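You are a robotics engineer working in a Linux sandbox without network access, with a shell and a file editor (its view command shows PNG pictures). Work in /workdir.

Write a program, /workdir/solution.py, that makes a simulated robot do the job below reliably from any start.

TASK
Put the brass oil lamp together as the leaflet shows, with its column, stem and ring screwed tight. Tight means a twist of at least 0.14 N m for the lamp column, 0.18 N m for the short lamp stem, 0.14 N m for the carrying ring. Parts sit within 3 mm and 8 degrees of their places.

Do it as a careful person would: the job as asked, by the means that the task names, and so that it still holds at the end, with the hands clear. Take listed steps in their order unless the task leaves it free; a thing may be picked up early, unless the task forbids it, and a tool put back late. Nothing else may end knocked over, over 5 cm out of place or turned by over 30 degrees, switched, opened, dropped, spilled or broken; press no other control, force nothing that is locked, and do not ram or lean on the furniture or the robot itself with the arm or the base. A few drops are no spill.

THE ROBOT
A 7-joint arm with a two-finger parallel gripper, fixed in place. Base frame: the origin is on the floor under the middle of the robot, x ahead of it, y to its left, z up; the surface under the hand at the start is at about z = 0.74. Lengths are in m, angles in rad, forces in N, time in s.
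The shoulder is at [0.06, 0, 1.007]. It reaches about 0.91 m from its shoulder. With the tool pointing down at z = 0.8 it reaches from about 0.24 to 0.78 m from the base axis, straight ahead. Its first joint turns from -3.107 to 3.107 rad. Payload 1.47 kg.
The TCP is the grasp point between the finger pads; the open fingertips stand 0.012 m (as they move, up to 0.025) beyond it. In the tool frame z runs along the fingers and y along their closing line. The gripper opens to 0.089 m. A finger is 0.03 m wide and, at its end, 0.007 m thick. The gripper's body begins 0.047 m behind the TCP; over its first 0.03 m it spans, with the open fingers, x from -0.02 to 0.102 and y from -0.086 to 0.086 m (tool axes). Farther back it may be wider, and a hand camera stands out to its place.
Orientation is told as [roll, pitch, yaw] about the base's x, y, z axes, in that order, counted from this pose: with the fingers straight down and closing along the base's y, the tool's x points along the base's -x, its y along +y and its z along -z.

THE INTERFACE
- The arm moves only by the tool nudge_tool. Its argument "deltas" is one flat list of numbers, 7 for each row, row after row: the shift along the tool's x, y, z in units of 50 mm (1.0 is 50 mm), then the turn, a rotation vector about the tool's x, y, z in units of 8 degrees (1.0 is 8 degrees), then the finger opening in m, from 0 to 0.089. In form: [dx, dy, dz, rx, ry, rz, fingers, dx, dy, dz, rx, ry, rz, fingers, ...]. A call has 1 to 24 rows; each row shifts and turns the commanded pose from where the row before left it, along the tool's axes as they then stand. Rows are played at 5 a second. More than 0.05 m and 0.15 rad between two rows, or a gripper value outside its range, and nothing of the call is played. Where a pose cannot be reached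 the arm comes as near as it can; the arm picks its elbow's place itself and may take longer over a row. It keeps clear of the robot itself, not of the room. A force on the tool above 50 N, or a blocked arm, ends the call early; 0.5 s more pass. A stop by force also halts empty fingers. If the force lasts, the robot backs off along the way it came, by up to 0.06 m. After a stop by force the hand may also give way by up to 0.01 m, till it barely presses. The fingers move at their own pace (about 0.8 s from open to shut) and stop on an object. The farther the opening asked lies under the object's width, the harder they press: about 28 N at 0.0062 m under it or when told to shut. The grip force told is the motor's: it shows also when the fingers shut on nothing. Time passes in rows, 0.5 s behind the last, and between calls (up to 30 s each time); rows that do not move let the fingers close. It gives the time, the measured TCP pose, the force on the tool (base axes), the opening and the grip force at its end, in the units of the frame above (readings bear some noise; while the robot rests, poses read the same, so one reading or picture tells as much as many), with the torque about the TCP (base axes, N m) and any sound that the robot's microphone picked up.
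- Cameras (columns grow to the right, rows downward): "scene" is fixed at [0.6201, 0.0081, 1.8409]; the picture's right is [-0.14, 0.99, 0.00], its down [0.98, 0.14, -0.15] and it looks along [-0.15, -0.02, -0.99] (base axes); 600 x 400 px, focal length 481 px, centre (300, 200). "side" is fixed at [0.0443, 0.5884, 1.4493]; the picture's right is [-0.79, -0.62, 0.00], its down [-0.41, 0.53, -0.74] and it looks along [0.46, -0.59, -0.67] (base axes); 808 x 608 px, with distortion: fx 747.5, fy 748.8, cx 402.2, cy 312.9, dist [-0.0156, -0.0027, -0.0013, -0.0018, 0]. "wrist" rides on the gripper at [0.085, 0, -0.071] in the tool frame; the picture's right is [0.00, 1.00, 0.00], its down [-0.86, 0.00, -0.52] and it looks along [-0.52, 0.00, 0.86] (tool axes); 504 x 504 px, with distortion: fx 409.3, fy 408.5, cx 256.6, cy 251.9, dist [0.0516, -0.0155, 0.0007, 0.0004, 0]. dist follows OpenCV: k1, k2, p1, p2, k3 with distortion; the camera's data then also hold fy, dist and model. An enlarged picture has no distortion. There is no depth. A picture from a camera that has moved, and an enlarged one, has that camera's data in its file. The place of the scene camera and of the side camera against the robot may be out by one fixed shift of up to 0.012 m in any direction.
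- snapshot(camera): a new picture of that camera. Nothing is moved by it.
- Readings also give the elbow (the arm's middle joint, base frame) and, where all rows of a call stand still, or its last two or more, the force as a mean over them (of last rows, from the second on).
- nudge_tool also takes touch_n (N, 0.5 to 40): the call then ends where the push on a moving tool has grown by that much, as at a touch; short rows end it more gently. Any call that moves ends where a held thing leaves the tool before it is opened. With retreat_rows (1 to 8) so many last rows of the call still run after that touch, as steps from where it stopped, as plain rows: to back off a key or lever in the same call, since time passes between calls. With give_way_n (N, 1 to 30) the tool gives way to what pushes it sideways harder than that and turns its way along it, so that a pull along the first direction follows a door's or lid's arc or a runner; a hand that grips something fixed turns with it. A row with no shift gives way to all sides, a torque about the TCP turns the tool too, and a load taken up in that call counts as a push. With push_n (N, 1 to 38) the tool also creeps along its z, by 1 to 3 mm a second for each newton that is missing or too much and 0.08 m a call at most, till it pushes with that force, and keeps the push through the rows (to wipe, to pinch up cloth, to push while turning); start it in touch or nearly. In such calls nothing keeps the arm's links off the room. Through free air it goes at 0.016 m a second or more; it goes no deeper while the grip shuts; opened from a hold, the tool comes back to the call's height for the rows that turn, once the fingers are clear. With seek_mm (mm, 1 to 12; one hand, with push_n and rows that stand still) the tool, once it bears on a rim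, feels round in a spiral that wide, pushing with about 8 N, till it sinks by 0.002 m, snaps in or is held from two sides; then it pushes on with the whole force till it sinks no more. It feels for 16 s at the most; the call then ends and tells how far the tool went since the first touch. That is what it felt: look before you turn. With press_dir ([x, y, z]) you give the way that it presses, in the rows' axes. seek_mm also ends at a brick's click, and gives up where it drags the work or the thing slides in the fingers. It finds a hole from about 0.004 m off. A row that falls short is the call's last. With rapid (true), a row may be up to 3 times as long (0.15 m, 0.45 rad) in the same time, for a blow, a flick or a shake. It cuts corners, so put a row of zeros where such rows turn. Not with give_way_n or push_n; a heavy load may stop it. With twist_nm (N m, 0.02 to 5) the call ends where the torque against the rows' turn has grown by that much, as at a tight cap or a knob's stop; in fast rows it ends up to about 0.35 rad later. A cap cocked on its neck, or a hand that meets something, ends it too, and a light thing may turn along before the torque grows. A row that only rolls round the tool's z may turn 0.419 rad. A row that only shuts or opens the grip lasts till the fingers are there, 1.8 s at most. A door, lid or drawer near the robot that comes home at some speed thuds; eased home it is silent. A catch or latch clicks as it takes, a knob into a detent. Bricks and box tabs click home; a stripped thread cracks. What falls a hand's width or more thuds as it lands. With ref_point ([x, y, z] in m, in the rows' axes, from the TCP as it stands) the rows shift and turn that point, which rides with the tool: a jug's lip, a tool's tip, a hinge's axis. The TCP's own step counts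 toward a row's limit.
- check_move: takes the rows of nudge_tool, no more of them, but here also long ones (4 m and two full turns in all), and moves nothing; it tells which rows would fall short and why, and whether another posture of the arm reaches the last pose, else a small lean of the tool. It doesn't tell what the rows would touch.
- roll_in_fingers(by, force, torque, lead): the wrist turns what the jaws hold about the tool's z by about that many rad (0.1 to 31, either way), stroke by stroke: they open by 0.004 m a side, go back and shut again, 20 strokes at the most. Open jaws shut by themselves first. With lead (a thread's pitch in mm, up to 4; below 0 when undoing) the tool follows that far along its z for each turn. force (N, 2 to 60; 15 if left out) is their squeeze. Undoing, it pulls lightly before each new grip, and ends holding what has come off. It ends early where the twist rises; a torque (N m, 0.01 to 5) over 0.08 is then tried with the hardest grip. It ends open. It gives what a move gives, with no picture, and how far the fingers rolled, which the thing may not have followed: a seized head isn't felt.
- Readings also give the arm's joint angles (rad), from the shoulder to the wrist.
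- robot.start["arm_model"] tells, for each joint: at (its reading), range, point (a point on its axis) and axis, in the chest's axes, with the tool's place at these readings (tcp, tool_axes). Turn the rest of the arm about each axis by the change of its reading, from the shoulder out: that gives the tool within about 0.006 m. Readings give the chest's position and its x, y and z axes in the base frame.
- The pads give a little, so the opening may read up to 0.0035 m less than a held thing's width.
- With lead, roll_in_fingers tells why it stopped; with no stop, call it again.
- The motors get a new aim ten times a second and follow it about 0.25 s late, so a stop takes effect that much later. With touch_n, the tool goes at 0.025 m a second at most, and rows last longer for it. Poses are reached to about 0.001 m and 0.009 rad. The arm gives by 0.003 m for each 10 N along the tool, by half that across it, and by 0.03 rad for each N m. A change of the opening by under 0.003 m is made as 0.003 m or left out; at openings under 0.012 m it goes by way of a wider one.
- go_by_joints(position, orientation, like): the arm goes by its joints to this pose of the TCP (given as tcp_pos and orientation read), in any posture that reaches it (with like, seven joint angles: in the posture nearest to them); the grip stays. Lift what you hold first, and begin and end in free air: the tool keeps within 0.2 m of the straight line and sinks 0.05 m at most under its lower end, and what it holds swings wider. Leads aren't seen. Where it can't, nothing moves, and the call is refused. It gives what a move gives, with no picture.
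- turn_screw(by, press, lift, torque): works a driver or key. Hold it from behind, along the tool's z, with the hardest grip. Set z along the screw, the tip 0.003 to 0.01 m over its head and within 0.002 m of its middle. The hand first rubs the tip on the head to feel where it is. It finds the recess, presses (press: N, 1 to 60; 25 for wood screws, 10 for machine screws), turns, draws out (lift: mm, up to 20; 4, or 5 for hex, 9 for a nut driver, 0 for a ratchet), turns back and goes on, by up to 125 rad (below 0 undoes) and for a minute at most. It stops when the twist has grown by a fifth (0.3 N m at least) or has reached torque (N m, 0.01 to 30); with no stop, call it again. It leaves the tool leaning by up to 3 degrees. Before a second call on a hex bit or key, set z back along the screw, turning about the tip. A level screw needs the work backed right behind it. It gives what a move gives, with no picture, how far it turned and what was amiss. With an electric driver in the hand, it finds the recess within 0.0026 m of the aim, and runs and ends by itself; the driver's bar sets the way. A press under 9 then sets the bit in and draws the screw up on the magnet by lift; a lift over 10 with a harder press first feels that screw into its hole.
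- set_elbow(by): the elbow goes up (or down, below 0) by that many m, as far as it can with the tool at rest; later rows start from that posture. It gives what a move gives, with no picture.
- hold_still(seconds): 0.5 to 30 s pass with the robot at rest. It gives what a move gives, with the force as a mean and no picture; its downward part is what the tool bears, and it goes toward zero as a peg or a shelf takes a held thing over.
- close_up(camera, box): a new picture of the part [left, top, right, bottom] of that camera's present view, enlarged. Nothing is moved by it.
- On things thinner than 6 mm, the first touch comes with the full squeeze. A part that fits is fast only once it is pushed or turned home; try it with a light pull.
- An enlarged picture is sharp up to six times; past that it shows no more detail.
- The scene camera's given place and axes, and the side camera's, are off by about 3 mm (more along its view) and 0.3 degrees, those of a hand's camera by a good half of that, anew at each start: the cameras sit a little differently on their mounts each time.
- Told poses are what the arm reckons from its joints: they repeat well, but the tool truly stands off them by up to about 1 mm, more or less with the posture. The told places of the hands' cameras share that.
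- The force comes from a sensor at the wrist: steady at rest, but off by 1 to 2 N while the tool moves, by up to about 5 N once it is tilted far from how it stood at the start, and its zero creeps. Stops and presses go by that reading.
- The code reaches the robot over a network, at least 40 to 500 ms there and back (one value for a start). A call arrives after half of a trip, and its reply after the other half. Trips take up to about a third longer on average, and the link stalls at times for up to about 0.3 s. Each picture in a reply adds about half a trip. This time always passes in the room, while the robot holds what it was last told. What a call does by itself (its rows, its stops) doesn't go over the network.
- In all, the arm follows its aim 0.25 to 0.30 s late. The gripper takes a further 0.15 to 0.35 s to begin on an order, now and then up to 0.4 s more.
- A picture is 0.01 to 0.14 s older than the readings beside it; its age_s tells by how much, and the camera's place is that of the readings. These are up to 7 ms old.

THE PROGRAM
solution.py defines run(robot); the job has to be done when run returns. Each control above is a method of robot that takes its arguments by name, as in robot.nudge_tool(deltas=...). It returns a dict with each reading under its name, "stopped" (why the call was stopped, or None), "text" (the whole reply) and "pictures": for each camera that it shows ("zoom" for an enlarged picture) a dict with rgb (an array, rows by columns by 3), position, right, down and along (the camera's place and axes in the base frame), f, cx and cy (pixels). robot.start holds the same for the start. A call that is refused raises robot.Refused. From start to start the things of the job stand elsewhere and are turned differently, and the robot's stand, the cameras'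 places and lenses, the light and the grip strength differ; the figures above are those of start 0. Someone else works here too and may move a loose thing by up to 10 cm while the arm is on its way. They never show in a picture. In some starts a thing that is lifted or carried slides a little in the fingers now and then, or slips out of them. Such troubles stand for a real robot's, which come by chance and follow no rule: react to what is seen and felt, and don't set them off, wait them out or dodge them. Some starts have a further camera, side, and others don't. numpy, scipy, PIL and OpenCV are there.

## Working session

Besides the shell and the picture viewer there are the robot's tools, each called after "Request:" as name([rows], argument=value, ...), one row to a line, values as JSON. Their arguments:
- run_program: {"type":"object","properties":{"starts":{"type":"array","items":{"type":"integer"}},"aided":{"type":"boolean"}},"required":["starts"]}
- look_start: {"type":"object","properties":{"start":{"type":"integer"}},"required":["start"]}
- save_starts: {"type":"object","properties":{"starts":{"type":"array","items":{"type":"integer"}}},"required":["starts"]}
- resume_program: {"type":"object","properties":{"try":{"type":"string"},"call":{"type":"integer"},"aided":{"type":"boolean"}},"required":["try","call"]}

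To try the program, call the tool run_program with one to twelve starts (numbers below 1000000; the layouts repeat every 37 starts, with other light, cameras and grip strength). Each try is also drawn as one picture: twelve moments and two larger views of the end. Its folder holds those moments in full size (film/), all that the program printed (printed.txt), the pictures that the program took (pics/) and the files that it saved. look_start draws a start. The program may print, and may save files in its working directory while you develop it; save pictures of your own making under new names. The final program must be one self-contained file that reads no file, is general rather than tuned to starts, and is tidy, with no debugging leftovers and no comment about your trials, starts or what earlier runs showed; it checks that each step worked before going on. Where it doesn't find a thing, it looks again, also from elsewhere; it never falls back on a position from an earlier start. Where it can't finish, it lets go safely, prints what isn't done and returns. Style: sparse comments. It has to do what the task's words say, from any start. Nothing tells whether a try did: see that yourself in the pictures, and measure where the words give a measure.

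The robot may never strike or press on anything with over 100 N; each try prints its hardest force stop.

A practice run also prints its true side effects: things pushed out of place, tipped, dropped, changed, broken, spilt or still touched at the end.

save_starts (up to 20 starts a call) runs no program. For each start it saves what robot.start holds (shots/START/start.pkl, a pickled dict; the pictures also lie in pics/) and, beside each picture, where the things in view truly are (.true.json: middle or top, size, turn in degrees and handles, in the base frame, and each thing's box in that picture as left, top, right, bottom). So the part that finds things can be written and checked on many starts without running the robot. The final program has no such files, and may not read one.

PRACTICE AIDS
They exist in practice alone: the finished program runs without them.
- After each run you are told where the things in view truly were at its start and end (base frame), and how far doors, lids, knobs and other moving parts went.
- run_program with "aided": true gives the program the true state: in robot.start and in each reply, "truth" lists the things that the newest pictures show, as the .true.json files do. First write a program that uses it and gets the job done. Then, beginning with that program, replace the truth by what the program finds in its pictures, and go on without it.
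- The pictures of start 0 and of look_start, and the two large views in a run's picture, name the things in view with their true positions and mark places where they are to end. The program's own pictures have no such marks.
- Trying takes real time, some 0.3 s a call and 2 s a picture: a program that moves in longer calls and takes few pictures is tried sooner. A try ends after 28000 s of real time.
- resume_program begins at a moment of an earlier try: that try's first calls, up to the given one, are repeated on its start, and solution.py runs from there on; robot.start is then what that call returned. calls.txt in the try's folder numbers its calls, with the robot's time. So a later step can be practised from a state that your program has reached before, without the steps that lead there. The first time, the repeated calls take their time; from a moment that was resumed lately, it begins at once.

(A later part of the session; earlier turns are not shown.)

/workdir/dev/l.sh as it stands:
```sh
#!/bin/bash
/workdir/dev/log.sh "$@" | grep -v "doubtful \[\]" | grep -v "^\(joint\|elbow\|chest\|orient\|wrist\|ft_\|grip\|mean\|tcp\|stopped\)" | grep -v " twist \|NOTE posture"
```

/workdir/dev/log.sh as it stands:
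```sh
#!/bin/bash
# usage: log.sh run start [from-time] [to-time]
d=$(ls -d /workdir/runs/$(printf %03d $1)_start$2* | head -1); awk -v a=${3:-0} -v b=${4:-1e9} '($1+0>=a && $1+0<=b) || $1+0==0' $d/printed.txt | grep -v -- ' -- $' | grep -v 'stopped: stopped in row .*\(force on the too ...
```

```bash
cd /workdir && sed -n 1,380p src/f_job.py
```

```text
# ---------------------------------------------------------------- knowing where things are

FLAT = [0.01, 0.01, 0.0006, 0.003, 0.003]
FIXED = 1e-4
AXIAL = ('foot', 'column', 'lid', 'stem')
ON_FONT = ('font', 'wick holder', 'shade')


class Bench:
    """What is known of the things on the table, and the looks that keep it so."""

    def __init__(self, robot):
        self.things = []
        self.arm = Arm(robot, self.things)
        self.scene_error = np.zeros(3)
        self.places = np.array([self.arm.chain.shoulder * [1, 1, 0] + r * level(a * DEG) + PLANE * Z
                                for r in np.linspace(0.3, 0.63, 23) for a in range(-76, 77, 2)])
        self.margins = np.zeros(len(self.places))
        self.emptied = []
        self.stale, self.lamp_moved, self.calibrated = True, False, False

    def loose(self, kind):
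        return [t for t in self.things if t.kind == kind and not t.fitted]

    def lamp(self, *kinds):
        return [t for t in self.things if t.fitted and (t.kind in kinds or not kinds)]

    def missing(self):
        kinds = [t.kind for t in self.things]
        return [kind for kind, n in INVENTORY.items() for _ in range(n - kinds.count(kind))]

    def trial(self, pics, things, slack, reach=5 * MM, axes=np.eye(3), guess=np.eye(4)):
        """How well these things fit the pictures at best, and the motion that takes them there."""
        copies = [Thing(t.kind, guess @ t.T) for t in things]
        score = fit(pics, copies, slack, [t for t in self.things if t not in things], reach, axes)
        return score, copies[0].T @ inverse(things[0].T)

    def measure(self, pics, thing, reach=5 * MM):
        """Fits a loose thing to the pictures, within the ways that it can rest."""
        spin = FIXED if thing.kind in ROUND else 0.2
        if thing.upright:
            thing.T = about(thing.centre, swung(thing.T[:3, 2], Z)) @ thing.T if not thing.aloft else thing.T
            slack, axes = FLAT + [spin], np.eye(3)
        else:
            slack, axes = [0.01, 0.01, 0.005, spin, 0.2, 0.2], frame(Z, thing.T[:3, 2], Z)[:3, :3]
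        score = fit(pics, [thing], slack, self.things, reach, axes)
        if thing.kind == 'shade' and abs(thing.T[2, 1]) > 0.99 and thing.centre[2] < TABLE + 9 * MM:
            flatten = swung(thing.T[:3, 1], np.sign(thing.T[2, 1]) * Z)
            thing.T = on_table('shade', about(thing.centre, flatten) @ thing.T)
            score = fit(pics, [thing], [0.01, 0.01, FIXED, FIXED, FIXED, 0.2], self.things, 2 * MM)
        if not thing.upright and thing.points[:, 2].min() < TABLE:
            thing.T = on_table(thing.kind, thing.T)
        return score

    def slot_is_filled(self, shade, pic):
        """Whether a shade stands in this slot of its block; without a close picture, whether one was left there."""
        place = shade.T[:3, 3]
        if pic is None:
            return all(np.linalg.norm(place - empty) > 0.03 for empty in self.emptied)
        score = self.measure([pic], shade, 7 * MM)
        if score < 0.3:
            self.emptied.append(place)
        return score > 0.65

    def detect(self, view, kinds, known, pic=None):
        found = find(view, [kind for kind in kinds if SHAPES[kind].colour in ('paper', 'wood')], known)
        for shade in [shade for t in known + found if t.kind == 'shade block' for shade in shades_in(t)]:
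            others = [t for t in known + found if t.kind == 'shade']
            if (len(others) < INVENTORY['shade'] and all(np.linalg.norm(t.centre - shade.centre) > 0.03 for t in others)
                    and self.slot_is_filled(shade, pic)):
                found.append(shade)
        left = list(kinds)
        for thing in found:
            left.remove(thing.kind)
        return found + find(view, [kind for kind in left if 'brass' in SHAPES[kind].colour], known + found)

    def overview(self):
        """The table as the scene camera shows it, the arm being swung aside."""
        arm, pics = self.arm, []
        if not self.things:
            pics = arm.scene_pictures()
            arm.slide(max(0, 1.08 - arm.T[2, 3]) * Z, step=0.04)
        for side in sorted((-1.45, 1.45), key=lambda a: abs(a - arm.q[0])):
            out = level(side)
            goals = [frame(-Z, out, arm.chain.shoulder * [1, 1, 0] + r * out + 1.08 * Z) for r in (0.46, 0.52, 0.4)]
            try:
                arm.go_to_one(goals, [0, 1, 2])
            except Setback:
                continue
            pics += arm.scene_pictures()
        pics = pics or arm.scene_pictures()
        for pic in pics:
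            pic.C = shift(-self.scene_error) @ pic.C
        return plan_view(pics)

    def survey(self):
        """Finds the loose things anew."""
        view = self.overview()
        before = [t for t in self.things if not t.fitted and t is not self.arm.held
                  and view.shows(apply(t.T, t.shape.corners)).mean() > 0.7]
        self.things[:] = [t for t in self.things if t not in before]
        for new in self.detect(view, self.missing(), list(self.things)):
            same = [t for t in before if t.kind == new.kind and t.kind not in PERIOD
                    and np.linalg.norm(t.centre - new.centre) < 0.006 and t.T[:3, 2] @ new.T[:3, 2] > 0.9]
            self.things.append(same[0] if same else new)
        self.margins = np.maximum(self.margins, table_margins(view, self.things, self.places))
        self.stale = False
        trace('survey; missing', self.missing(), pic=view, things=self.things)  #DBG

    def refresh(self, pic):
        """Brings the loose things that a picture from the hand shows up to date."""
        doubtful = {}
        for thing in [t for t in self.things if not t.fitted and t is not self.arm.held]:
            share = pic.shows(thing.points).mean()
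            if share > 0.1:
                before = thing.T
                score = self.measure([pic], thing, 7 * MM)
                if not score > 0.6:
                    thing.T = before
                    if share > 0.7 and np.isfinite(score) and thing.kind != 'leaflet':
                        doubtful[thing] = score
        kinds = [t.kind for t in doubtful] + [kind for kind in self.missing() if kind != 'leaflet']
        if not kinds:
            return
        self.things[:] = [t for t in self.things if t not in doubtful]
        for new in self.detect(plan_view([pic]), kinds, list(self.things), pic):
            doubtful[new] = np.nan_to_num(self.measure([pic], new, 7 * MM)) - 0.05
        trace('doubtful', [(t.kind, round(float(s), 2), t.centre) for t, s in doubtful.items()], pic=pic, things=self.things + list(doubtful))  #DBG
        for thing in sorted(doubtful, key=doubtful.get, reverse=True):
            twin = any(t.kind == thing.kind and np.linalg.norm(t.centre - thing.centre) < 0.014 for t in self.things)
            if thing.kind in self.missing() and doubtful[thing] > 0.3 and not twin:
                self.things.append(thing)
        self.stale = self.stale or any(t.kind in self.missing() for t in doubtful)

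    def search(self, kind):
        """Goes over the table with the hand's camera till a loose thing of this kind is found."""
        places = [r * level(a * DEG) for r, angles in ((0.4, (-60, -20, 20, 60)), (0.7, (75, 50, 25, 0, -25, -50)))
                  for a in angles]
        for tilt, place in itertools.product((0, 0.55), places):
            try:
                self.arm.look(place + TABLE * Z, 0.45, [slanted(tilt, heading(place) + np.pi / 2)])
            except Setback:
                continue
            self.refresh(self.arm.picture())
            if self.loose(kind):
                return
        raise Setback(f'no {kind} is to be found')

    def in_sight(self, thing):
        """A test for tool poses: whether the hand's camera sees most of the thing from there."""
        points = thing.points[::len(thing.shape.points) // 30 + 1]
        others = [t for t in self.things if t not in (thing, self.arm.held) and t.points[:, 2].max() > TABLE + 0.03]

        def hidden(eye):
            return np.any([t.shape.hides(apply(inverse(t.T), points), apply(inverse(t.T), eye)) for t in others], 0)

        anyway = np.all([hidden(thing.centre - 0.3 * slanted(0.7, angle)) for angle in circle(6)], 0)
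        return lambda T: np.mean(hidden((T @ self.arm.mount)[:3, 3]) & ~anyway) < 0.3

    def locate(self, kind, preference=lambda thing: 0):
        """Looks at a loose thing of this kind from above; gives it with the picture."""
        arm = self.arm
        if self.stale or not self.loose(kind):
            self.survey()
        if not self.loose(kind):
            self.search(kind)
        thing = max(self.loose(kind), key=preference)
        sights = [-Z]
        if kind == 'shade' and abs(thing.T[2, 1]) < 0.5:
            sights = [slanted(0.5, heading(side * thing.T[:3, 1])) for side in (-1, 1)]
        for _ in range(2):
            arm.look(thing.centre, 0.28, sights, self.in_sight(thing))
            self.refresh(arm.picture())
            if self.stale or not self.loose(kind):
                break
            place = thing.centre
            thing = min(self.loose(kind), key=lambda t: np.linalg.norm(t.centre - place))
            if np.linalg.norm(thing.centre - place) < 0.06:
                pic = arm.picture(thing.centre, thing.shape.radius + 0.012)
                score = self.measure([pic], thing)
                trace('locate', kind, score, thing.centre, lean(thing.T @ DOWN) / DEG, pic=pic, things=[thing])  #DBG
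                if score > 0.55:
                    return thing, pic
                self.things.remove(thing)
                break
        raise Setback(f'the {kind} cannot be made out')

    def calibrate(self, foot, pic):
        """Measures the foot, and how the hand's camera truly sits, from views all round it."""
        arm, pics = self.arm, [pic]
        out = unit((foot.centre - arm.chain.shoulder) * [1, 1, 0])
        leans = np.arange(0, 41, 5) * DEG
        for height, rolls in ((0.16, (2.0, -2.0)), (0.07, (-2.0, 0, 2.0))):
            arm.go_to_one([frame(slanted(a, heading(out)), out, foot.centre) @ shift(-(height + 0.008) * Z)
                           for a in leans], 10 * leans, margin=0.015)
            for roll in rolls:
                try:
                    arm.travel(np.r_[arm.q[:6], roll], arm.T @ turn((roll - arm.q[6]) * Z))
                except Setback:
                    continue
                pics.append(arm.picture(foot.centre, 0.085))
        scores = [self.trial([pic], [foot], FLAT + [FIXED], 4 * MM)[0] for pic in pics]
        if len(pics) < 4 or not np.min(scores) > 0.6:
            raise Setback('the foot was not seen from all round')
        told = pic.C
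        score = fit(pics, [foot], [0.005, 0.005, 0.0003, 1e-3, 1e-3, FIXED], lens=[0.001] * 3 + [0.004] * 3)
        arm.lens = arm.lens @ inverse(told) @ pic.C
        self.calibrated = True
        trace('lens', score, scores, arm.lens[:3, 3] * 1000, rotvec(arm.lens) / DEG, foot.T[:3, 3], self.scene_error, np.median(arm.offsets, 0) * 1000)  #DBG

    def match_cameras(self):
        """Takes the scene camera's error from where the hand's camera sees the foot."""
        for foot in self.loose('foot'):
            self.arm.look(foot.centre, 0.3)
            score, motion = self.trial([self.arm.picture()], [foot], [0.02, 0.02, 0.0003, 1e-3, 1e-3, FIXED], 0.022)
            if score > 0.7:
                self.scene_error = (foot.centre - apply(motion, foot.centre)) * [1, 1, 0]
                for thing in self.things:
                    thing.T = shift(-self.scene_error) @ thing.T

    def track_lamp(self, pics, reach=8 * MM):
        """Fits the lamp to the pictures; its font may have turned as well."""
        core = [t for t in self.lamp(*AXIAL) if t.checked]
        score, motion = self.trial(pics, core, [reach, reach, 0.3 * MM] + [FIXED] * 3, reach)
        way = (apply(motion, core[0].centre) - core[0].centre) * [1, 1, 0]
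        self.lamp_moved = not score > 0.55
        trace('track', score, way * 1000)  #DBG
        if self.lamp_moved:
            raise Setback('the lamp is not where it was')
        if np.linalg.norm(way) < 2 * MM:
            for pic in pics:
                pic.C = shift(-way) @ pic.C
        else:
            for thing in self.lamp():
                thing.T = shift(way) @ thing.T
        for font in self.lamp('font'):
            best = (0, 0)
            for angle in sorted(np.arange(-80, 91, 10) * DEG, key=abs):
                score, motion = self.trial(pics, [font], [0.4 * MM] * 3 + [0.002, 0.002, 0.1], 7 * MM,
                                           guess=about(font.centre, turn(angle * Z)))
                best = max(best, (np.nan_to_num(score), rotvec(motion)[2]))
                if best[0] > 0.75:
                    break
            trace('font turned', best[0], best[1] / DEG, angle / DEG)  #DBG
            for thing in self.lamp(*ON_FONT):
                thing.T = about(font.centre, turn(best[1] * Z)) @ thing.T

    def find_lamp(self):
        arm, foot = self.arm, self.lamp('foot')[0]
        for take in (self.lamp_view, self.overview):
            known = [t for t in self.things if not t.fitted and np.linalg.norm(t.centre - foot.centre) > 0.2]
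            for seen in find(take(), ['foot'], known):
                way = (seen.centre - foot.centre) * [1, 1, 0]
                for thing in self.lamp():
                    thing.T = shift(way) @ thing.T
                arm.look(foot.centre, 0.42)
                try:
                    return self.track_lamp([arm.picture()], 0.022)
                except Setback:
                    continue
        raise Setback('the lamp is not to be found')

    def lamp_view(self):
        self.arm.look(self.lamp('foot')[0].centre, 0.45)
        return plan_view([self.arm.picture()])


# ---------------------------------------------------------------- the job

PITCH = 1.25 * MM
THREAD = 3 * PITCH
# For each screwed part: the twist asked for, and the width and the fingertips' height at which it is turned.
SCREWED = {'column': (0.14, 32, 56.5), 'stem': (0.18, 27, 19), 'ring': (0.14, 8, 33)}
# For each part on the lamp's axis: its height above the table, and how far it slides over the part below.
STACK = {'column': (32, 12), 'font': (92, 65.5), 'lid': (126, 31.5), 'stem': (146, 11.5), 'ring': (196, 12)}
STEPS = ['column', 'font', 'lid', 'stem', 'ring'] + ['wick holder'] * 4 + ['shade'] * 2
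PATIENCE = 900


class Job(Bench):
    def __init__(self, robot):
        super().__init__(robot)
        self.grasp, self.tried, self.misses = None, [], 0
        self.vetted, self.inspected = [], False

    def to_do(self):
        left = list(STEPS)
        for thing in self.lamp(*STEPS):
            if thing.checked:
                left.remove(thing.kind)
        return left

    def step(self):
        unchecked = [t for t in self.lamp() if not t.checked]
        if self.arm.held and not self.lamp_moved:
            self.deliver()
        elif not self.lamp():
            self.begin()
        elif self.lamp_moved:
            self.find_lamp()
        elif unchecked and unchecked[0].kind in SCREWED and not unchecked[0].tight and not self.misses:
            self.screw(unchecked[0])
        elif unchecked:
            self.confirm(unchecked[0])
        elif self.to_vet():
            self.vet(self.to_vet()[0])
        elif self.to_do():
            self.fetch(self.to_do()[0])
        else:
            self.inspect()

    def work(self):
        """Goes step by step till the lamp is finished, or till too many steps in a row have brought nothing."""
        least, reason, idle, since = len(STEPS), 'it made no headway', 0, self.arm.reply['time_s']
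        while self.to_do() or not self.inspected:
            if idle > 60 or self.arm.reply['time_s'] > since + PATIENCE:
                return reason
            try:
                self.step()
            except (Setback, self.arm.robot.Refused) as setback:
                trace('SETBACK', setback)  #DBG
                reason = setback
            idle += 1
            if len(self.to_do()) < least:
                least, idle, since = len(self.to_do()), 0, self.arm.reply['time_s']
                self.tried, self.arm.shunned = [], []
        return None

    def give_up(self):
        """Leaves what the hand holds on the table, or else on whatever is below it."""
        for release in (self.put_down, self.lower_and_let_go):
            with contextlib.suppress(Setback, self.arm.robot.Refused):
                if self.arm.held:
                    release()

    def lower_and_let_go(self):
        self.sink(self.arm.held.points[:, 2].min() - TABLE)
        self.let_go()

    def begin(self):
        """Takes the foot as the lamp's start; one too far out to be worked on from above is brought nearer first."""
        self.arm.fingers(OPEN)
        if not self.things:
            self.survey()
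            self.match_cameras()
        foot, pic = self.locate('foot')
        if not self.calibrated:
            self.calibrate(foot, pic)
        if np.linalg.norm((foot.centre - self.arm.chain.shoulder)[:2]) > 0.645:
            self.take(foot, pic)
        else:
            foot.T, foot.fitted, foot.checked = shift([*foot.T[:2, 3], TABLE]), True, True

    def to_vet(self):
        early = len(self.lamp()) == 1
        return [t for t in self.things if early and t.kind in STEPS[1:] and t not in self.vetted]

    def vet(self, thing):
        """Moves a part away early if the finished lamp would be in the way of taking it."""
        foot = self.lamp('foot')[0].T[:3, 3]
        planned = [Thing(kind, shift(foot + height * MM * Z) @ turn((heading(foot) + np.pi / 2) * Z))
                   for kind, (height, _) in STACK.items()]

        def cost(part, more):
            return grasp_cost(self.arm, part, Obstacles([t for t in self.things if t is not part] + more))

        self.vetted.append(thing)
        if cost(thing, planned) > 3:
            thing, pic = self.locate(thing.kind, lambda t: -np.linalg.norm(t.centre - thing.centre))
            trace('NOTE vet', thing.kind, thing.centre, cost(thing, planned), cost(thing, []))  #DBG
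            if cost(thing, planned) > cost(thing, []) + 1:
                self.take(thing, pic)

    # ------------------------------------------------------------ taking and putting down

    def fetch(self, kind):
        def ease(thing):
            failures = sum(np.linalg.norm(T[:3, 3] - thing.centre) < 0.03 for T in self.tried)
            return thing.aloft - np.linalg.norm(thing.centre - self.arm.chain.shoulder) - 0.15 * failures
```

```bash
cd /workdir && sed -n 380,720p src/f_job.py
```

```text
        self.take(*self.locate(kind, ease))

    def take(self, thing, pic):
        kind = thing.kind
        grasp = (plan(self.arm, thing, self.seats(kind), self.tried)
                 or plan(self.arm, thing, self.spots(thing), self.tried))
        self.tried.append(thing.T @ grasp.G if grasp else shift(thing.centre))
        if grasp is None:
            raise Setback(f'the {kind} cannot be taken where it lies')
        self.pick(thing, grasp, pic)

    def pick(self, thing, grasp, pic):
        arm, self.grasp = self.arm, grasp
        arm.fingers(grasp.opening)
        arm.go_near(grasp.q, thing.T @ grasp.G @ shift(-BACK_OFF * Z))
        before = thing.centre
        close = arm.picture(thing.centre, thing.shape.radius + 0.012)
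        self.measure([pic, close], thing, 3 * MM)
        score = support([close], [thing], self.things)
        trace('pick', thing.kind, score, (thing.centre - before) * 1000, 'lean', lean(arm.T) / DEG, grasp.pad, grasp.width, arm.q, pic=close, things=[thing])  #DBG
        if score < 0.5 or np.linalg.norm(thing.centre - before) > 6 * MM:
            raise Setback(f'the {thing.kind} is not where it was')
        goal = thing.T @ grasp.G
        lowest = apply(goal, box_corners(grasp.shut[:2]))[..., 2].min()
        goal = shift(max(0, TABLE + 1.0 * MM - lowest) * Z) @ goal
        arm.move(goal @ shift(-0.035 * Z), rest=0)
        if arm.move(goal, step=0.004, touch_n=7) and np.linalg.norm(arm.T[:3, 3] - goal[:3, 3]) > 2.5 * MM:
            self.let_go()
            raise Setback(f'the hand met something on its way to the {thing.kind}')
        arm.fingers(0)
        trace('shut', arm.width, arm.reply['grip_force'], arm.reply['ft_force'], (arm.T[:3, 3] - goal[:3, 3]) * 1000)  #DBG
        if not -4.5 * MM < arm.width - grasp.width < 2.5 * MM:
            self.let_go()
            raise Setback(f'the fingers missed the {thing.kind}')
        arm.hold = inverse(arm.T) @ thing.T
        arm.hold[1, 3] = inverse(grasp.G)[1, 3]
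        arm.held, arm.held_width = thing, arm.width
        self.misses = 0
        if thing.kind == 'shade':
            self.emptied.append(thing.T[:3, 3])
        arm.slide((0.08 if thing.aloft else 0.04) * Z, step=0.01)
        self.check_hold()

    def check_hold(self):
        """Measures how the thing lies in the fingers; a plate held by its faces shows the camera too little."""
        arm, thing, grasp = self.arm, self.arm.held, self.grasp
        if grasp.width < 3 * MM:
            return
        pics, axes = [arm.picture(thing.centre, thing.shape.radius + 0.012)], arm.T[:3, :3]
        score, motion = self.trial(pics, [thing], [0.6 * MM, 0.3 * MM, 0.6 * MM, 0.006, 0.015, 0.006], 2 * MM, axes)
        firm = score  #DBG
        pivot, bar = apply(arm.T, (grasp.pad[0], 0, fingertip(grasp.width) - grasp.pad[1])), score + 0.06
        for angle, drop in itertools.product((0, -12, 12, -25, 25, -40, 40), (0, 0.007)):
            if not score < 0.88:
                break
            guess = shift(-drop * Z) @ about(pivot, turn(angle * DEG * axes[:, 1]))
            slid = self.trial(pics, [thing], [4 * MM, 0.5 * MM, 4 * MM, 0.02, 0.15, 0.02], 5 * MM, axes, guess)
            if slid[0] > bar:
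                score, motion = slid
                bar = score + 0.02
        trace('hold', thing.kind, firm, score, (apply(motion, thing.centre) - thing.centre) @ axes * 1000, rotvec(motion) @ axes / DEG, arm.width, pic=pics[0], things=[Thing(thing.kind, motion @ thing.T)])  #DBG
        if score < 0.6:
            self.misses += 2
            raise Setback(f'the {thing.kind} is not seen in the fingers')
        thing.T = motion @ thing.T
        arm.hold = inverse(arm.T) @ thing.T
        grasp.G = inverse(arm.hold)

    def let_go(self):
        arm = self.arm
        arm.held = None
        arm.fingers(self.grasp.opening)
        arm.move(arm.T @ shift(-BACK_OFF * Z), step=0.012)

    def spots(self, thing, rest=None):
        """Free places on the table, within easy reach, where the thing could rest."""
        places, margins = self.places, self.margins - thing.shape.radius
        room = self.arm.obstacles(thing).tree.query(places)[0] - thing.shape.radius
        out = np.linalg.norm((places - self.arm.chain.shoulder)[:, :2], axis=1)
        prices = 25 * np.maximum(0.06 - room, 0) + 30 * np.maximum(0.06 - margins, 0) + 6 * np.maximum(out - 0.53, 0)
        prices += np.linalg.norm(places - thing.centre, axis=1) + 100 * (np.minimum(room, margins) < 0.012)
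        rest, seats, chosen = resting(thing) if rest is None else rest, [], []
        for i in np.argsort(prices):
            if prices[i] < 100 and len(chosen) < 5 and all(np.linalg.norm(places[i] - p) > 0.06 for p in chosen):
                chosen.append(places[i])
                for angle in circle(12):
                    T = on_table(thing.kind, shift(places[i]) @ turn(angle * Z) @ rest)
                    seats.append(Seat(T, 0.0, 2 * MM, prices[i] + 1.0 * (1 + T[:3, 2] @ unit(places[i] * [1, 1, 0]))))
        return seats

    def placing(self, seats):
        return best_placing(self.arm, [(0, self.grasp)], seats, self.arm.obstacles())[2] if seats else None

    def put_down(self):
        """Sets the held thing down on the table."""
        arm, thing, grasp = self.arm, self.arm.held, self.grasp
        hanging = swung(arm.T[:3, 2], -Z) @ shift(-thing.centre) @ thing.T
        raised = [Seat(seat.above(0.01), 0.0, price=seat.price) for seat in self.spots(thing, hanging)]
        seat = self.placing(self.spots(thing)) or self.placing(raised)
        if seat is None:
            raise Setback(f'there is no place to put the {thing.kind} down')
        arm.go_near(seat.q, seat.above(STANDOFF) @ grasp.G)
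        arm.move(seat.above(8 * MM) @ grasp.G, step=0.012)
        arm.slide(-0.024 * Z, step=1.5 * MM, touch_n=4, rest=0)
        thing.T = on_table(thing.kind, shift(thing.centre) @ resting(thing))
        trace('put down', thing.kind, thing.centre)  #DBG
        self.let_go()

    # ------------------------------------------------------------ fitting parts

    def seats(self, kind):
        if not self.lamp() or kind != self.to_do()[0]:
            return []
        foot = self.lamp('foot')[0].T
        if kind in STACK:
            height, entry = np.multiply(STACK[kind], MM)
            free = THREAD * (kind in SCREWED)
            across = heading(foot[:3, 3] - self.arm.chain.shoulder) + np.pi / 2
            return [Seat(shift(foot[:3, 3] + (height + free) * Z) @ turn(a * Z), entry - free,
                         price=(kind == 'font') * abs(wrap(a - across, np.pi))) for a in circle(24)]
        font = self.lamp('font')[0].T
        if kind == 'wick holder':
            seats = [Seat(font @ cup @ shift(24 * MM * Z) @ turn(a * Z), 12 * MM, 2 * MM)
                     for cup in CUPS for a in circle(18)]
        else:
            seats = [Seat(font @ slot @ shift(19.7 * MM * Z) @ turn(a * Z), 16.5 * MM) for slot in SLOTS for a in circle(2)]
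        return [seat for seat in seats if all(np.linalg.norm(t.T[:2, 3] - seat.T[:2, 3]) > 0.02 for t in self.lamp(kind))]

    def deliver(self):
        arm, thing = self.arm, self.arm.held
        seat = self.placing(self.seats(thing.kind)) if self.misses < 4 else None
        if seat is None:
            return self.put_down()
        self.misses += 1
        self.aim(seat)
        if not self.insert(seat):
            arm.slide((seat.entry + HOVER - self.height_over(seat)) * Z, step=0.005)
            raise Setback(f'the {thing.kind} does not go in')
        thing.T, thing.fitted, self.misses, self.inspected = seat.T, True, 0, False
        self.let_go()

    def aim(self, seat):
        """Brings the held part over its seat, measuring both on the way."""
        arm, grasp, kind = self.arm, self.grasp, self.arm.held.kind
        arm.go_near(seat.q, seat.above(seat.entry + STANDOFF) @ grasp.G)
        planned, pics = grasp.G, []
        for height, radius in ((STANDOFF, 0.075), (HOVER, 0.06)):
            if pics:
                arm.move(seat.above(seat.entry + height) @ grasp.G, step=0.012)
            pics.append(arm.picture(seat.above(seat.entry)[:3, 3], radius))
            self.check_hold()
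            if (np.linalg.norm(rotvec(inverse(planned) @ grasp.G)) > 4 * DEG
                    or np.linalg.norm(planned[:3, 3] - grasp.G[:3, 3]) > 3 * MM):
                self.misses -= 0.5
                raise Setback(f'the {kind} has shifted in the fingers')
        parts = self.lamp() if kind in STACK else self.lamp('font')
        slack = [2 * MM, 2 * MM, 0.4 * MM] + ([FIXED] * 3 if kind in STACK else [0.004, 0.004, 0.03])
        score, motion = self.trial(pics, parts, slack, 3 * MM)
        trace('target', score, (apply(motion, seat.T[:3, 3]) - seat.T[:3, 3]) * 1000, rotvec(motion) / DEG, arm.q, pic=pics[-1], things=[Thing(t.kind, motion @ t.T) for t in parts] + [arm.held])  #DBG
        if score < 0.45:
            self.lamp_moved = True
            arm.slide(STANDOFF * Z)
            raise Setback('the lamp is not where it was')
        if np.isfinite(score):
            seat.T = motion @ seat.T

    def height_over(self, seat):
        return self.arm.held.T[2, 3] - seat.T[2, 3]

    def sink(self, by):
        """Lowers the hand by so much at most; gives whether it met something."""
        far = by > 0.02
        return bool(self.arm.slide(-by * Z, step=(2.5 if far else 1.2) * MM, touch_n=6 if far else 4, rest=0))

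    def insert(self, seat):
        """Lowers the held part into its seat, feeling round wherever it catches."""
        arm = self.arm
        for _ in range(2):
            arm.move(seat.above(seat.entry + 2.5 * MM) @ self.grasp.G, step=0.005)
        seeks = 0
        for way in (min(seat.entry + 4.5 * MM, 0.015), None, None, None, None):
            caught = self.sink(way or self.height_over(seat) + 3.5 * MM)
            height = self.height_over(seat)
            trace('sink', caught, height * 1000, arm.reply['ft_force'], arm.reply['wrist_torque'])  #DBG
            if caught and height > seat.fall + 2.5 * MM:
                if seeks > 2:
                    break
                seeks += 1
                arm.play([np.zeros(6)] * 2, push_n=8, seek_mm=3, press_dir=(-Z @ arm.T[:3, :3]).tolist())
                trace('SEEK', height * 1000, self.height_over(seat) * 1000, (arm.held.T[:3, 3] - seat.T[:3, 3]) * 1000, arm.reply['stopped'])  #DBG
                if self.height_over(seat) > height - 1.5 * MM:
                    break
            if self.height_over(seat) <= seat.fall + (2.5 if caught else 1.0) * MM:
                return self.height_over(seat) > -2.7 * MM
        return False

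    # ------------------------------------------------------------ screwing

    def twist(self, thing, angle, rest=0, **options):
        """Turns the gripped part along its thread; gives whether a rising torque stopped that."""
        arm, start, n = self.arm, self.arm.T, int(angle / 0.35) + 1
        row = np.array([0, 0, PITCH / (2 * np.pi), 0, 0, 1]) * angle / n
        stopped = arm.play([row] * n + [np.zeros(6)] * rest, **options)
        turned = wrap(rotvec(inverse(start) @ arm.T)[2] - angle / 2) + angle / 2
        left = thing.T[2, 3] - self.proper_place(thing)[2, 3]
        thing.T = shift(-min(turned * PITCH / (2 * np.pi), left) * Z) @ thing.T @ turn(-turned * Z)
        trace('twist', angle, turned, arm.reply['wrist_torque'], arm.reply['ft_force'], arm.T[:3, 3] * 1000, arm.width, arm.q[6])  #DBG
        return 'torque' in (stopped or '')

    def tighten(self, thing, torque):
        """Turns on in small steps till the wrist, at rest, reads this torque. Pressing down keeps the foot still."""
        arm, tight = self.arm, False
        arm.slide(-2 * MM * Z)
        for _ in range(24):
            if tight or arm.q[6] > 2.85:
                break
            self.twist(thing, 0.04, rest=2)
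            tight = arm.reply['wrist_torque'][2] >= torque
        trace('NOTE tight', thing.kind, tight, torque, arm.reply['wrist_torque'][2], _)  #DBG
        arm.slide(2 * MM * Z)
        return tight

    def screw(self, thing):
        """Turns a part home from above, stroke by stroke, and tightens it."""
        arm = self.arm
        asked, width, tips = SCREWED[thing.kind]
        width, flat = width * MM, thing.kind == 'ring'
        clear, rise = 0.058 if flat else width + 0.012, 0.07 if thing.kind == 'column' else 0.045

        def grip(across, higher=0.0):
            return frame(-Z, across, thing.T[:3, 3] + (tips * MM + fingertip(width) + higher) * Z)

        yaw = heading(thing.T[:3, 3] - arm.chain.shoulder) + (0.4 if flat else 2.7)
        if flat:
            yaw -= (yaw - heading(thing.T[:3, 0])) % np.pi
        self.misses += 1
        arm.fingers(clear)
        arm.go_to_one([grip(level(yaw), rise)], [0], margin=0.004)
        try:
            arm.move(grip(level(yaw), 0.008), step=0.015)
            if arm.move(grip(level(yaw)), step=0.002, touch_n=5) and arm.T[2, 3] > grip(X, 2.5 * MM)[2, 3]:
                raise Setback(f'the {thing.kind} stands too high to be screwed')
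            snug = False
            for _ in range(16 if flat else 10):
                zero = arm.reply['wrist_torque'][2]
                arm.fingers(0)
                if not -4.5 * MM < arm.width - width < 3 * MM:
                    raise Setback(f'the fingers missed the {thing.kind}')
                if snug:
                    thing.tight, snug = self.tighten(thing, zero + 1.35 * asked), False
                    if thing.tight:
                        return
                else:
                    snug = self.twist(thing, 2.8 - arm.q[6], twist_nm=0.1)
                arm.fingers(clear)
                back = np.pi * (arm.q[6] > 0.35) if flat else max(arm.q[6] - 1.5, 0) if snug else arm.q[6] + 2.8
                n = int(back / 0.41) + 1
                arm.play([np.array([0, 0, -3 * MM, 0, 0, 0])] + [np.array([0, 0, 0, 0, 0, -back / n])] * n)
                arm.move(grip(arm.T[:3, 0]), rest=2 * snug)
            raise Setback(f'the {thing.kind} does not get tight')
        finally:
            arm.fingers(clear)
            arm.slide(rise * Z)

    # ------------------------------------------------------------ checking

    def proper_place(self, thing):
        """Where a fitted part belongs, turned as it is."""
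        if thing.kind not in STACK:
            return thing.T
        place = self.lamp('foot')[0].T[:3, 3] + STACK[thing.kind][0] * MM * Z
        return shift(place) @ turn(heading(thing.T[:3, 0]) * Z)

    def sits_right(self, pic, thing):
        guess = self.proper_place(thing) @ inverse(thing.T)
        spin = FIXED if thing.kind in ROUND else 0.1
        play, tilt = (0.4 * MM, 0.01) if thing.kind in STACK else (1.5 * MM, 0.04)
        score, motion = self.trial([pic], [thing], [play, play, 4 * MM, tilt, tilt, spin], guess=guess)
        off = (motion @ thing.T)[:3, 3] - (guess @ thing.T)[:3, 3]
        trace('sits', thing.kind, score, off * 1000, rotvec(motion @ inverse(guess)) / DEG, pic=pic, things=[Thing(thing.kind, motion @ thing.T)])  #DBG
        return score > 0.7 and np.linalg.norm(off) < 3 * MM

    def side_look(self, thing, angles, distance=0.25, margin=0.02):
        arm = self.arm
        arm.look(thing.centre, distance, [slanted(45 * DEG, angle) for angle in angles], self.in_sight(thing))
        pics = [arm.picture(), arm.picture(thing.centre, thing.shape.radius + margin)]
        self.track_lamp(pics)
        pics[1].cluttered = True
        return pics[1]

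    def confirm(self, thing):
        """Looks whether a part sits in its place; one that does not is screwed on, taken off or sought."""
        pics, angles = [], circle(12)
        for _ in range(2):
            pics.append(self.side_look(thing, angles))
            if self.sits_right(pics[-1], thing) and (thing.tight or thing.kind not in SCREWED):
                thing.T, thing.checked = self.proper_place(thing), True
                return
            angles = heading(pics[-1].C[:3, 2]) + np.array([-1.5, 1.5])
        fits = [self.trial(pics, [thing], [4 * MM, 4 * MM, 6 * MM, 0.15, 0.15, 0.15], 7 * MM, guess=shift(height * Z))
                for height in np.arange(0, 0.07 if thing.kind == 'font' else 0.035, 0.007)]
        score, motion = max(fits, key=lambda result: np.nan_to_num(result[0]))
        trace('NOTE astray', thing.kind, score, (motion @ thing.T)[:3, 3] - thing.T[:3, 3], rotvec(motion) / DEG, pic=pics[-1], things=[Thing(thing.kind, motion @ thing.T)])  #DBG
        self.misses = 0
        if not score > 0.78:
            self.things.remove(thing)
        elif thing.kind in SCREWED and (motion @ thing.T)[2, 3] < self.proper_place(thing)[2, 3] + THREAD + 3 * MM:
            thing.tight = False
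        else:
            thing.T, thing.fitted = motion @ thing.T, False
        raise Setback(f'the {thing.kind} does not sit in its place')

    def inspect(self):
        """Looks the lamp over from two sides; a part that is not seen in its place has to be confirmed anew."""
        stem, doubtful = self.lamp('stem')[0], self.lamp('ring', 'wick holder', 'shade')
        for side in (-1, 1):
            pic = self.side_look(stem, [heading(stem.centre) + 0.8 * side], 0.33, 0.11)
            doubtful = [thing for thing in doubtful if not self.sits_right(pic, thing)]
        for thing in doubtful:
            thing.checked = False
        trace('NOTE inspect', [t.kind for t in doubtful])  #DBG
        self.inspected = True


def resting(thing):
    """The thing's nearest way of resting on a bare table, round the origin."""
    axis = thing.T[:3, 2]
    stands = thing.kind not in LYING or (axis[2] > 0.7 and thing.kind not in ('ring', 'shade'))
    tilt = 0 if stands else LYING[thing.kind] * DEG
    return swung(axis, -slanted(tilt, heading(-axis))) @ shift(-thing.centre) @ thing.T


def run(robot):
    job = Job(robot)
    trace(job=job)  #DBG
    reason = job.work()
    if reason:
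        job.give_up()
        print(f'Not done: {", ".join(job.to_do()) or "the last look"}; {reason}.')
```

```bash
cd /workdir && dev/l.sh 33 7 | head -150; cat dev/faults.py dev/hook.py dev/dbg.py
```

```text
 843.2 c503 locate shade 0.9757 [0.622 0.02 0.792] 0.05669 #95
 843.2 c503 plan shade 0.9632 0 
 848.2 c506 pick shade 0.9672 [-0.011 0.318 0.488] lean 0.1277 [-0.008 0.007] 0.056 [0.037 0.401 0.01 1.749 -0.002 0.993 -0.733] #96
 854.8 c509 shut 0.0556 27.9 [-0.3 -0.1 -0.1] [0.101 -0.257 -0.4] 
 856.8 c511 hold shade 0.9924 0.9924 [0.107 -0.051 -0.333] [0.274 -0.038 -0.06] 0.0556 #97
 856.8 c511 NOTE test drop shade [0.138 0.005 0.99] 1 [0.627 0.025 0.877] 
 862.4 c514 DROP time_s: 862.4
 862.4 c514 SETBACK the shade slipped out of the fingers 
 863.9 c516 doubtful [('shade', 0.93, array([0.695, 0.059, 0.746]))] #98
 863.9 c517 locate shade 0.9371 [0.685 -0.044 0.792] 0.06216 #99
 863.9 c517 plan shade 0.1587 0 
 868.7 c520 pick shade 0.9216 [0.025 0.11 0.111] lean 0.1978 [0. 0.014] 0.056 [-0.063 0.609 -0.01 1.445 0.003 1.086 -0.852] #100
 875.3 c523 shut 0.0553 28 [-0.2 -0.1 2.2] [-0.04 0.243 -0.166] 
 877.3 c525 hold shade 0.9924 0.9924 [-0.567 0.563 -0.745] [-0.252 -0.194 0.034] 0.0553 #101
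 882.4 c530 hold shade 0.9771 0.9771 [-0.119 -0.031 0.245] [0.015 0.432 -0.029] 0.0553 #102
 884.9 c533 hold shade 0.9653 0.9653 [0.065 0.019 -0.153] [0.017 -0.282 -0.009] 0.0553 #103
 884.9 c533 target 0.9223 [0.839 0.384 -0.959] [0.129 -0.051 -0.048] [0.337 0.026 0.021 2.016 0.005 1.105 -1.272] #104
 892.2 c536 sink False 2.476 [-0.2 -0.1 -0.8] [0.02 -0.03 -0.02] 
 894.1 c537 sink True 0.5756 [-0.2 0. 0.3] [-0.01 -0.02 -0.01] 
 899.2 c542 track 0.8391 [0.345 -0.126 -0.] 
 899.2 c542 font turned 0.838 -0.0207 0 
 899.2 c542 sits shade 0.9605 [0.115 -0.384 0.24] [0.014 0.313 -0.163] #105
 904.4 c546 locate shade 0.9969 [0.695 0.06 0.747] 86.21 #106
 904.4 c546 plan shade 10.03 7 
 910.3 c549 pick shade 0.7205 [0.068 -0.053 -0.507] lean 11.1 [-0.014 0.001] 0.056 [-0.009 0.862 0.054 1.215 0.175 1.04 -0.267] #107
 916.8 c552 shut 0 19.7 [-1.6 -1.2 8.6] [2.111 -0.435 5.906] 
 921.2 c554 SETBACK the fingers missed the shade 
 924.3 c557 locate shade 0.9801 [0.693 0.059 0.743] 90 #108
 924.3 c557 plan shade 12.23 1 
 930.1 c560 pick shade 0.8131 [0.258 -0.364 -0.] lean 0.106 [0.014 0.001] 0.056 [-0.229 0.852 0.482 1.325 -0.412 1.063 0.084] #109
 937.1 c563 shut 0 21.7 [0.2 -0.9 6.5] [2.563 -0.777 4.4] 
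 941.8 c565 SETBACK the fingers missed the shade 
 945.0 c568 locate shade 0.9779 [0.695 0.053 0.743] 90 #110
 945.0 c568 plan shade 13.17 3 
 950.9 c571 pick shade 0.8327 [0.137 -0.359 -0.] lean 10.18 [0.014 0.001] 0.056 [-0.106 1.143 0.504 0.752 -0.45 1.503 0.105] #111
 957.7 c574 shut 0.0556 27.6 [-0.2 -0.4 -0.1] [-0.34 0.211 -0.323] 
 959.7 c576 hold shade 0.9774 0.9774 [-0.221 0.078 1.062] [0.099 -1.185 0.093] 0.0556 #112
 959.7 c576 NOTE test drop shade [0.224 -0.032 0.974] 2 [0.715 0.055 0.805] 
 965.4 c579 DROP time_s: 965.4
 965.4 c579 SETBACK the shade slipped out of the fingers 
 978.4 c591 survey; missing [] #113
 986.1 c595 locate shade 0.9948 [0.723 0.018 0.743] 90 #114
 986.1 c595 plan shade 11.58 4 
 994.7 c598 pick shade 0.7269 [0.016 -0.157 0.] lean 0.1195 [-0.014 0.001] 0.056 [0.051 0.901 -0.028 1.147 0.026 1.093 2.911] #115
1002.2 c601 shut 0 21.9 [-0.1 0.5 6.6] [0.468 1.1 4.6] 
1006.8 c603 SETBACK the fingers missed the shade 
1009.5 c606 locate shade 0.983 [0.723 0.017 0.743] 90 #116
1009.5 c606 plan shade 10.56 4 
1014.7 c609 pick shade 0.7885 [-0.071 0.298 -0.] lean 0.1477 [0. 0.002] 0.056 [-0.073 0.981 0.209 1.021 -0.187 1.157 2.887] #117
1022.3 c612 shut 0 22.1 [-1.5 0.4 6.5] [1.45 1.129 4.4] 
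1027.1 c614 SETBACK the fingers missed the shade 
1029.8 c617 locate shade 0.9858 [0.72 0.022 0.743] 90 #118
1029.8 c617 plan shade 8.53 4 
1035.8 c620 pick shade 0.711 [0.112 0.144 -0.] lean 0.0401 [0. 0.002] 0.056 [0.044 0.949 0.016 1.059 -0.014 1.133 -0.415] #119
1042.9 c623 shut 0 21.6 [-1.1 0.1 6.9] [1.642 1.054 4.4] 
1048.0 c625 SETBACK the fingers missed the shade 
1050.7 c628 locate shade 0.9995 [0.717 0.027 0.743] 90 #120
1050.7 c628 plan shade 8.048 3 
1055.6 c631 pick shade 0.7263 [0.145 0.02 -0.] lean 0.1931 [0. 0.002] 0.056 [0.073 0.925 -0.016 1.105 0.009 1.11 -0.52] #121
1062.3 c634 shut 0 22 [-0.2 0.4 5.] [1.476 0.63 4.8] 
1067.0 c636 SETBACK the fingers missed the shade 
1069.6 c639 locate shade 0.9958 [0.719 0.024 0.743] 90 #122
1069.6 c639 plan shade 8.436 2 
1078.0 c642 pick shade 0.7613 [-0.014 0.002 -0.] lean 0.06624 [0. 0.002] 0.056 [0.072 0.935 -0.021 1.086 0.017 1.121 2.608] #123
1084.8 c645 stopped: stopped in row 1: the held thing left the tool; the commanded pose is now the measured one [-0.3 -0.3 1.1] [0.05 -0.03 0.] 
1084.8 c645 shut 0 22 [-0.3 -0.3 1.1] [2.078 -0.421 4.9] 
1089.3 c647 SETBACK the fingers missed the shade 
1091.5 c650 locate shade 0.9916 [0.718 0.024 0.743] 90 #124
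1091.5 c650 plan shade 9.695 4 
1096.0 c653 pick shade 0.7865 [-0.174 0.389 -0.] lean 0.1308 [0. 0.002] 0.056 [0.073 0.934 -0.017 1.091 0.012 1.121 2.571] #125
1102.8 c656 shut 0 22.4 [-0.6 0.9 6.1] [1.745 1.648 4.7] 
1107.7 c658 SETBACK the fingers missed the shade 
1109.9 c661 locate shade 0.9889 [0.717 0.026 0.743] 90 #126
1109.9 c661 plan shade 9.689 7 
1114.3 c664 pick shade 0.7837 [-0.161 0.333 -0.] lean 0.1488 [0. 0.002] 0.056 [0.065 0.922 0.005 1.112 -0.005 1.107 2.515] #127
1121.3 c667 shut 0 21.9 [-0.4 0.6 5.7] [1.438 1.196 4.7] 
1125.9 c669 SETBACK the fingers missed the shade 
1128.1 c672 locate shade 0.9976 [0.719 0.023 0.743] 90 #128
1128.1 c672 plan shade 10.05 7 
1134.0 c675 pick shade 0.7654 [0.109 0.196 -0.] lean 0.1469 [0. 0.002] 0.056 [0.058 0.93 0.01 1.094 -0.012 1.117 -0.62] #129
1140.7 c678 stopped: stopped in row 1: the held thing left the tool; the commanded pose is now the measured one [-0.5 -0.3 1.] [0.03 -0.01 -0.02] 
1140.7 c678 shut 0 22.1 [-0.5 -0.3 1.] [0.497 1.784 4.6] 
1145.2 c680 SETBACK the fingers missed the shade 
1147.7 c683 locate shade 0.9961 [0.717 0.026 0.743] 90 #130
1147.7 c683 plan shade 9.533 7 
1152.3 c686 pick shade 0.8862 [0.159 0.05 -0.] lean 0.1872 [0. 0.002] 0.056 [0.068 0.909 0.003 1.133 -0.003 1.096 -0.716] #131
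1159.5 c689 shut 0 22 [0.3 0.5 6.5] [1.021 0.952 4.6] 
1164.2 c691 SETBACK the fingers missed the shade 
1166.6 c694 locate shade 0.9914 [0.716 0.027 0.743] 90 #132
1166.6 c694 plan shade 9.522 5 
1171.2 c697 pick shade 0.7049 [0.352 -0.121 0.] lean 0.2107 [0. 0.002] 0.056 [0.08 0.899 -0.007 1.148 0.003 1.098 -0.829] #133
1178.0 c700 shut 0.056 27.6 [-0.5 -0.2 0.5] [-0.545 -0.032 0.1] 
1180.0 c702 hold shade 0.9837 0.9837 [-0.026 0.083 0.919] [0.103 0.148 -0.063] 0.056 #134
1187.0 c707 hold shade 0.9644 0.9644 [-0.666 0.12 0.702] [0.118 -0.033 -0.227] 0.056 #135
1189.6 c710 hold shade 0.9727 0.9727 [-0.38 0.097 0.269] [0.007 -0.235 -0.137] 0.056 #136
1189.6 c710 target 0.7625 [0.173 1.076 -0.286] [-0.138 -0.041 -0.053] [-0.555 0.557 0.056 1.871 1.108 1.904 -2.496] #137
1196.7 c713 sink False 2.829 [1. 0. 0.7] [-0.2 -0.13 -0.14] 
1198.5 c714 sink True 0.05131 [-0.4 -0.1 1.6] [-0.16 -0.03 -0.08] 
1204.3 c719 track 0.8519 [0.154 0.736 -0.] 
1204.3 c719 font turned 0.8878 -0.06037 0 
1204.3 c719 sits shade 0.9523 [-0.141 0.483 -0.521] [-0.029 -0.083 -0.119] #138
1210.2 c723 track 0.838 [0.403 0.058 -0.] 
1210.2 c723 font turned 0.8166 0.2498 0 
1210.2 c723 sits shade 0.909 [-0.423 -0.078 0.509] [-0.221 0.72 -0.309] #139
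1210.2 c723 sits wick holder 0.9229 [0.101 0.104 0.39] [-0.6 -0.053 -0.001] #140
1210.2 c723 sits wick holder 0.9952 [-0.04 -0.736 1.133] [-0.741 -0.534 0.001] #141
1210.2 c723 sits wick holder 0.9195 [0.222 0.065 0.382] [-0.33 -0.548 0.001] #142
1210.2 c723 sits wick holder 0.8739 [0.064 0.632 1.099] [1.087 -1.161 0.016] #143
1210.2 c723 sits ring 0.8433 [-0.091 0.017 -0.177] [-0.105 0.203 0.698] #144
1210.2 c723 sits shade 0.8594 [0.782 -1.607 -0.75] [-0.151 -0.14 -0.507] #145
1217.8 c726 track 0.8124 [-0.163 0.871 -0.] 
1217.8 c726 font turned 0.8027 -0.014 0 
1217.8 c726 NOTE inspect [] 
None
# practice only: lets chosen parts fall early on their way, to exercise the recovery
def _faults(drops, seed=0):
    rng, travel, pick, fresh = np.random.default_rng(seed), Arm.travel, Job.pick, []
    def picked(self, *a):
        pick(self, *a); fresh[:] = [1]
    def faulty(arm, q, T=None):
        first = bool(fresh); fresh.clear()
        if first and arm.held and drops and drops[0].lstrip('-') == arm.held.kind:
            if not drops.pop(0).startswith('-'):
                path = arm.chain.forward(np.linspace(arm.q, arm.route(q)[0], 30))[0][:, :3, 3]
                far = np.linalg.norm(path - path[0], axis=1)
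                way = unit(path[min(np.argmax(np.r_[far, 1] > 0.1), 29)] - path[0]); way[2] = max(way[2], 0)
                k = int(rng.integers(0, 4))
                trace('NOTE test drop', arm.held.kind, way, k, arm.T[:3, 3])
                row = list(way * 0.022 @ arm.T[:3, :3] / 0.05) + [0, 0, 0]
                arm.robot.nudge_tool(deltas=(row + [0]) * k + (row + [min(0.089, arm.width + 0.012)]) * 4)
                arm.note(arm.robot.nudge_tool(deltas=(list(0.02 * Z @ arm.T[:3, :3] / 0.05) + [0, 0, 0, min(0.089, arm.width + 0.012)]) * 2))
                arm.fingers(0)
        return travel(arm, q, T)
    Arm.travel, Job.pick = faulty, picked
exec(open('/workdir/dev/faults.py').read(), globals())
globals()['PATIENCE'] = 350
_faults(['shade', '-shade', 'shade'], 1)
import os, pickle, time
np.set_printoptions(precision=3, suppress=True, linewidth=200)
_J = {'n': 0, 'job': None}
def _fmt(x):
    if isinstance(x, (float, np.floating)): return '%.4g' % x
    if isinstance(x, (list, tuple)) and x and all(isinstance(v, (float, np.floating)) for v in x): return str(np.array(x))
    return str(x)
def trace(*a, pic=None, things=(), job=None):
    if job is not None:
        _J['job'] = job; return
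    j = _J['job']
    if j is None: return
    tag = ''
    if pic is not None:
        _J['n'] += 1; tag = '#%d' % _J['n']
        os.makedirs('dbg', exist_ok=True)
        im = (255 * (pic.rgb[:, :, ::-1] / 255.) ** 0.8).astype(np.uint8)
        im[pic.seen == 0] = im[pic.seen == 0] // 2 + np.array([50, 0, 0], np.uint8)
        for t in things:
            c = edge_clues(pic, t, list(things) + [o for o in j.things if o.kind != t.kind or np.linalg.norm(o.centre - t.centre) > 0.02], 1.5 * MM)
            if c:
                for u, r in zip(pic.project(c[0]), c[2]):
                    cv2.circle(im, (int(u[0] * 8), int(u[1] * 8)), 6, (255, 0, 255) if r else (255, 255, 0), -1, cv2.LINE_AA, 3)
        cv2.imwrite('dbg/%03d_%s.jpg' % (_J['n'], '_'.join(str(x).replace(' ', '') for x in a[:2] if isinstance(x, str))), im)
        if pic.tool is not None:
            pickle.dump(dict(jpg=cv2.imencode('.png', pic.rgb)[1], C=pic.C, f=pic.f, middle=pic.middle, seen=np.packbits(pic.seen), tool=pic.tool,
                             shown=[(t.kind, t.T) for t in things], all=[(t.kind, t.T, t.fitted) for t in j.things]), open('dbg/%03d.pkl' % _J['n'], 'wb'))
    print('%6.1f c%d' % (j.arm.reply['time_s'], _J.get('calls', 0)), ' '.join(_fmt(x) for x in a), tag, flush=True)
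class _Counted:
    def __init__(s, r): s.__dict__['r'] = r
    def __getattr__(s, n):
        v = getattr(s.r, n)
        if n in ('start', 'Refused'): return v
        def call(**k):
            out = v(**k); _J['calls'] = _J.get('calls', 0) + 1; return out
        return call
_step = Job.step
def _saving(self):
    a = self.arm
    robot, a.robot = a.robot, None
    cams, a.cameras = a.cameras, {k: dict(v, rgb=np.zeros(v['rgb'].shape[:2] + (0,), np.uint8)) for k, v in a.cameras.items()}
    shapes = [t.shape for t in self.things]
    for t in self.things: t.shape = None
    enc = lambda o: None if o is None else dict(o.__dict__)
    pickle.dump(dict(things=[enc(t) for t in self.things], arm={k: v for k, v in a.__dict__.items() if k not in ('things', 'chain', 'held')}, chain=enc(a.chain),
                     held=self.things.index(a.held) if a.held else None, grasp=self.grasp and {k: v for k, v in self.grasp.__dict__.items() if k != 'seat'},
                     vetted=[i for i, t in enumerate(self.things) if t in self.vetted], rest={k: v for k, v in self.__dict__.items() if k not in ('things', 'arm', 'grasp', 'vetted')}, calls=_J.get('calls', 0), n=_J['n']), open('state_%d.pkl' % _J.get('calls', 0), 'wb'))
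    for t, s in zip(self.things, shapes): t.shape = s
    a.robot, a.cameras = robot, cams
    trace('--')
    return _step(self)
Job.step = _saving
def _restore(path, robot):
    S = pickle.load(open(path, 'rb'))
    def make(c, d):
        o = c.__new__(c); o.__dict__.update(d); return o
    job = make(Job, S['rest']); job.things = [make(Thing, dict(d, shape=SHAPES[d['kind']])) for d in S['things']]
    job.vetted = [job.things[i] for i in S.get('vetted', [])]
    job.grasp = S['grasp'] and make(Grasp, S['grasp'])
    job.arm = make(Arm, dict(S['arm'], things=job.things, chain=make(Chain, S['chain']), robot=robot, held=None if S['held'] is None else job.things[S['held']]))
    _J['calls'], _J['n'] = S['calls'], S['n']
    return job
_run = run
def run(robot):
    robot = _Counted(robot)
    if robot.start['time_s'] < 0.5: return _run(robot)
    job = _restore(open('/workdir/dev/resume.txt').read().strip(), robot)
    trace(job=job)
    job.__dict__.setdefault('inspected', False); job.arm.__dict__.setdefault('shunned', [])
    if os.path.exists('/workdir/dev/hook.py'): exec(open("/workdir/dev/hook.py").read(), globals(), dict(job=job))
    _t0 = job.arm.reply['time_s']
    print(job.work())
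```

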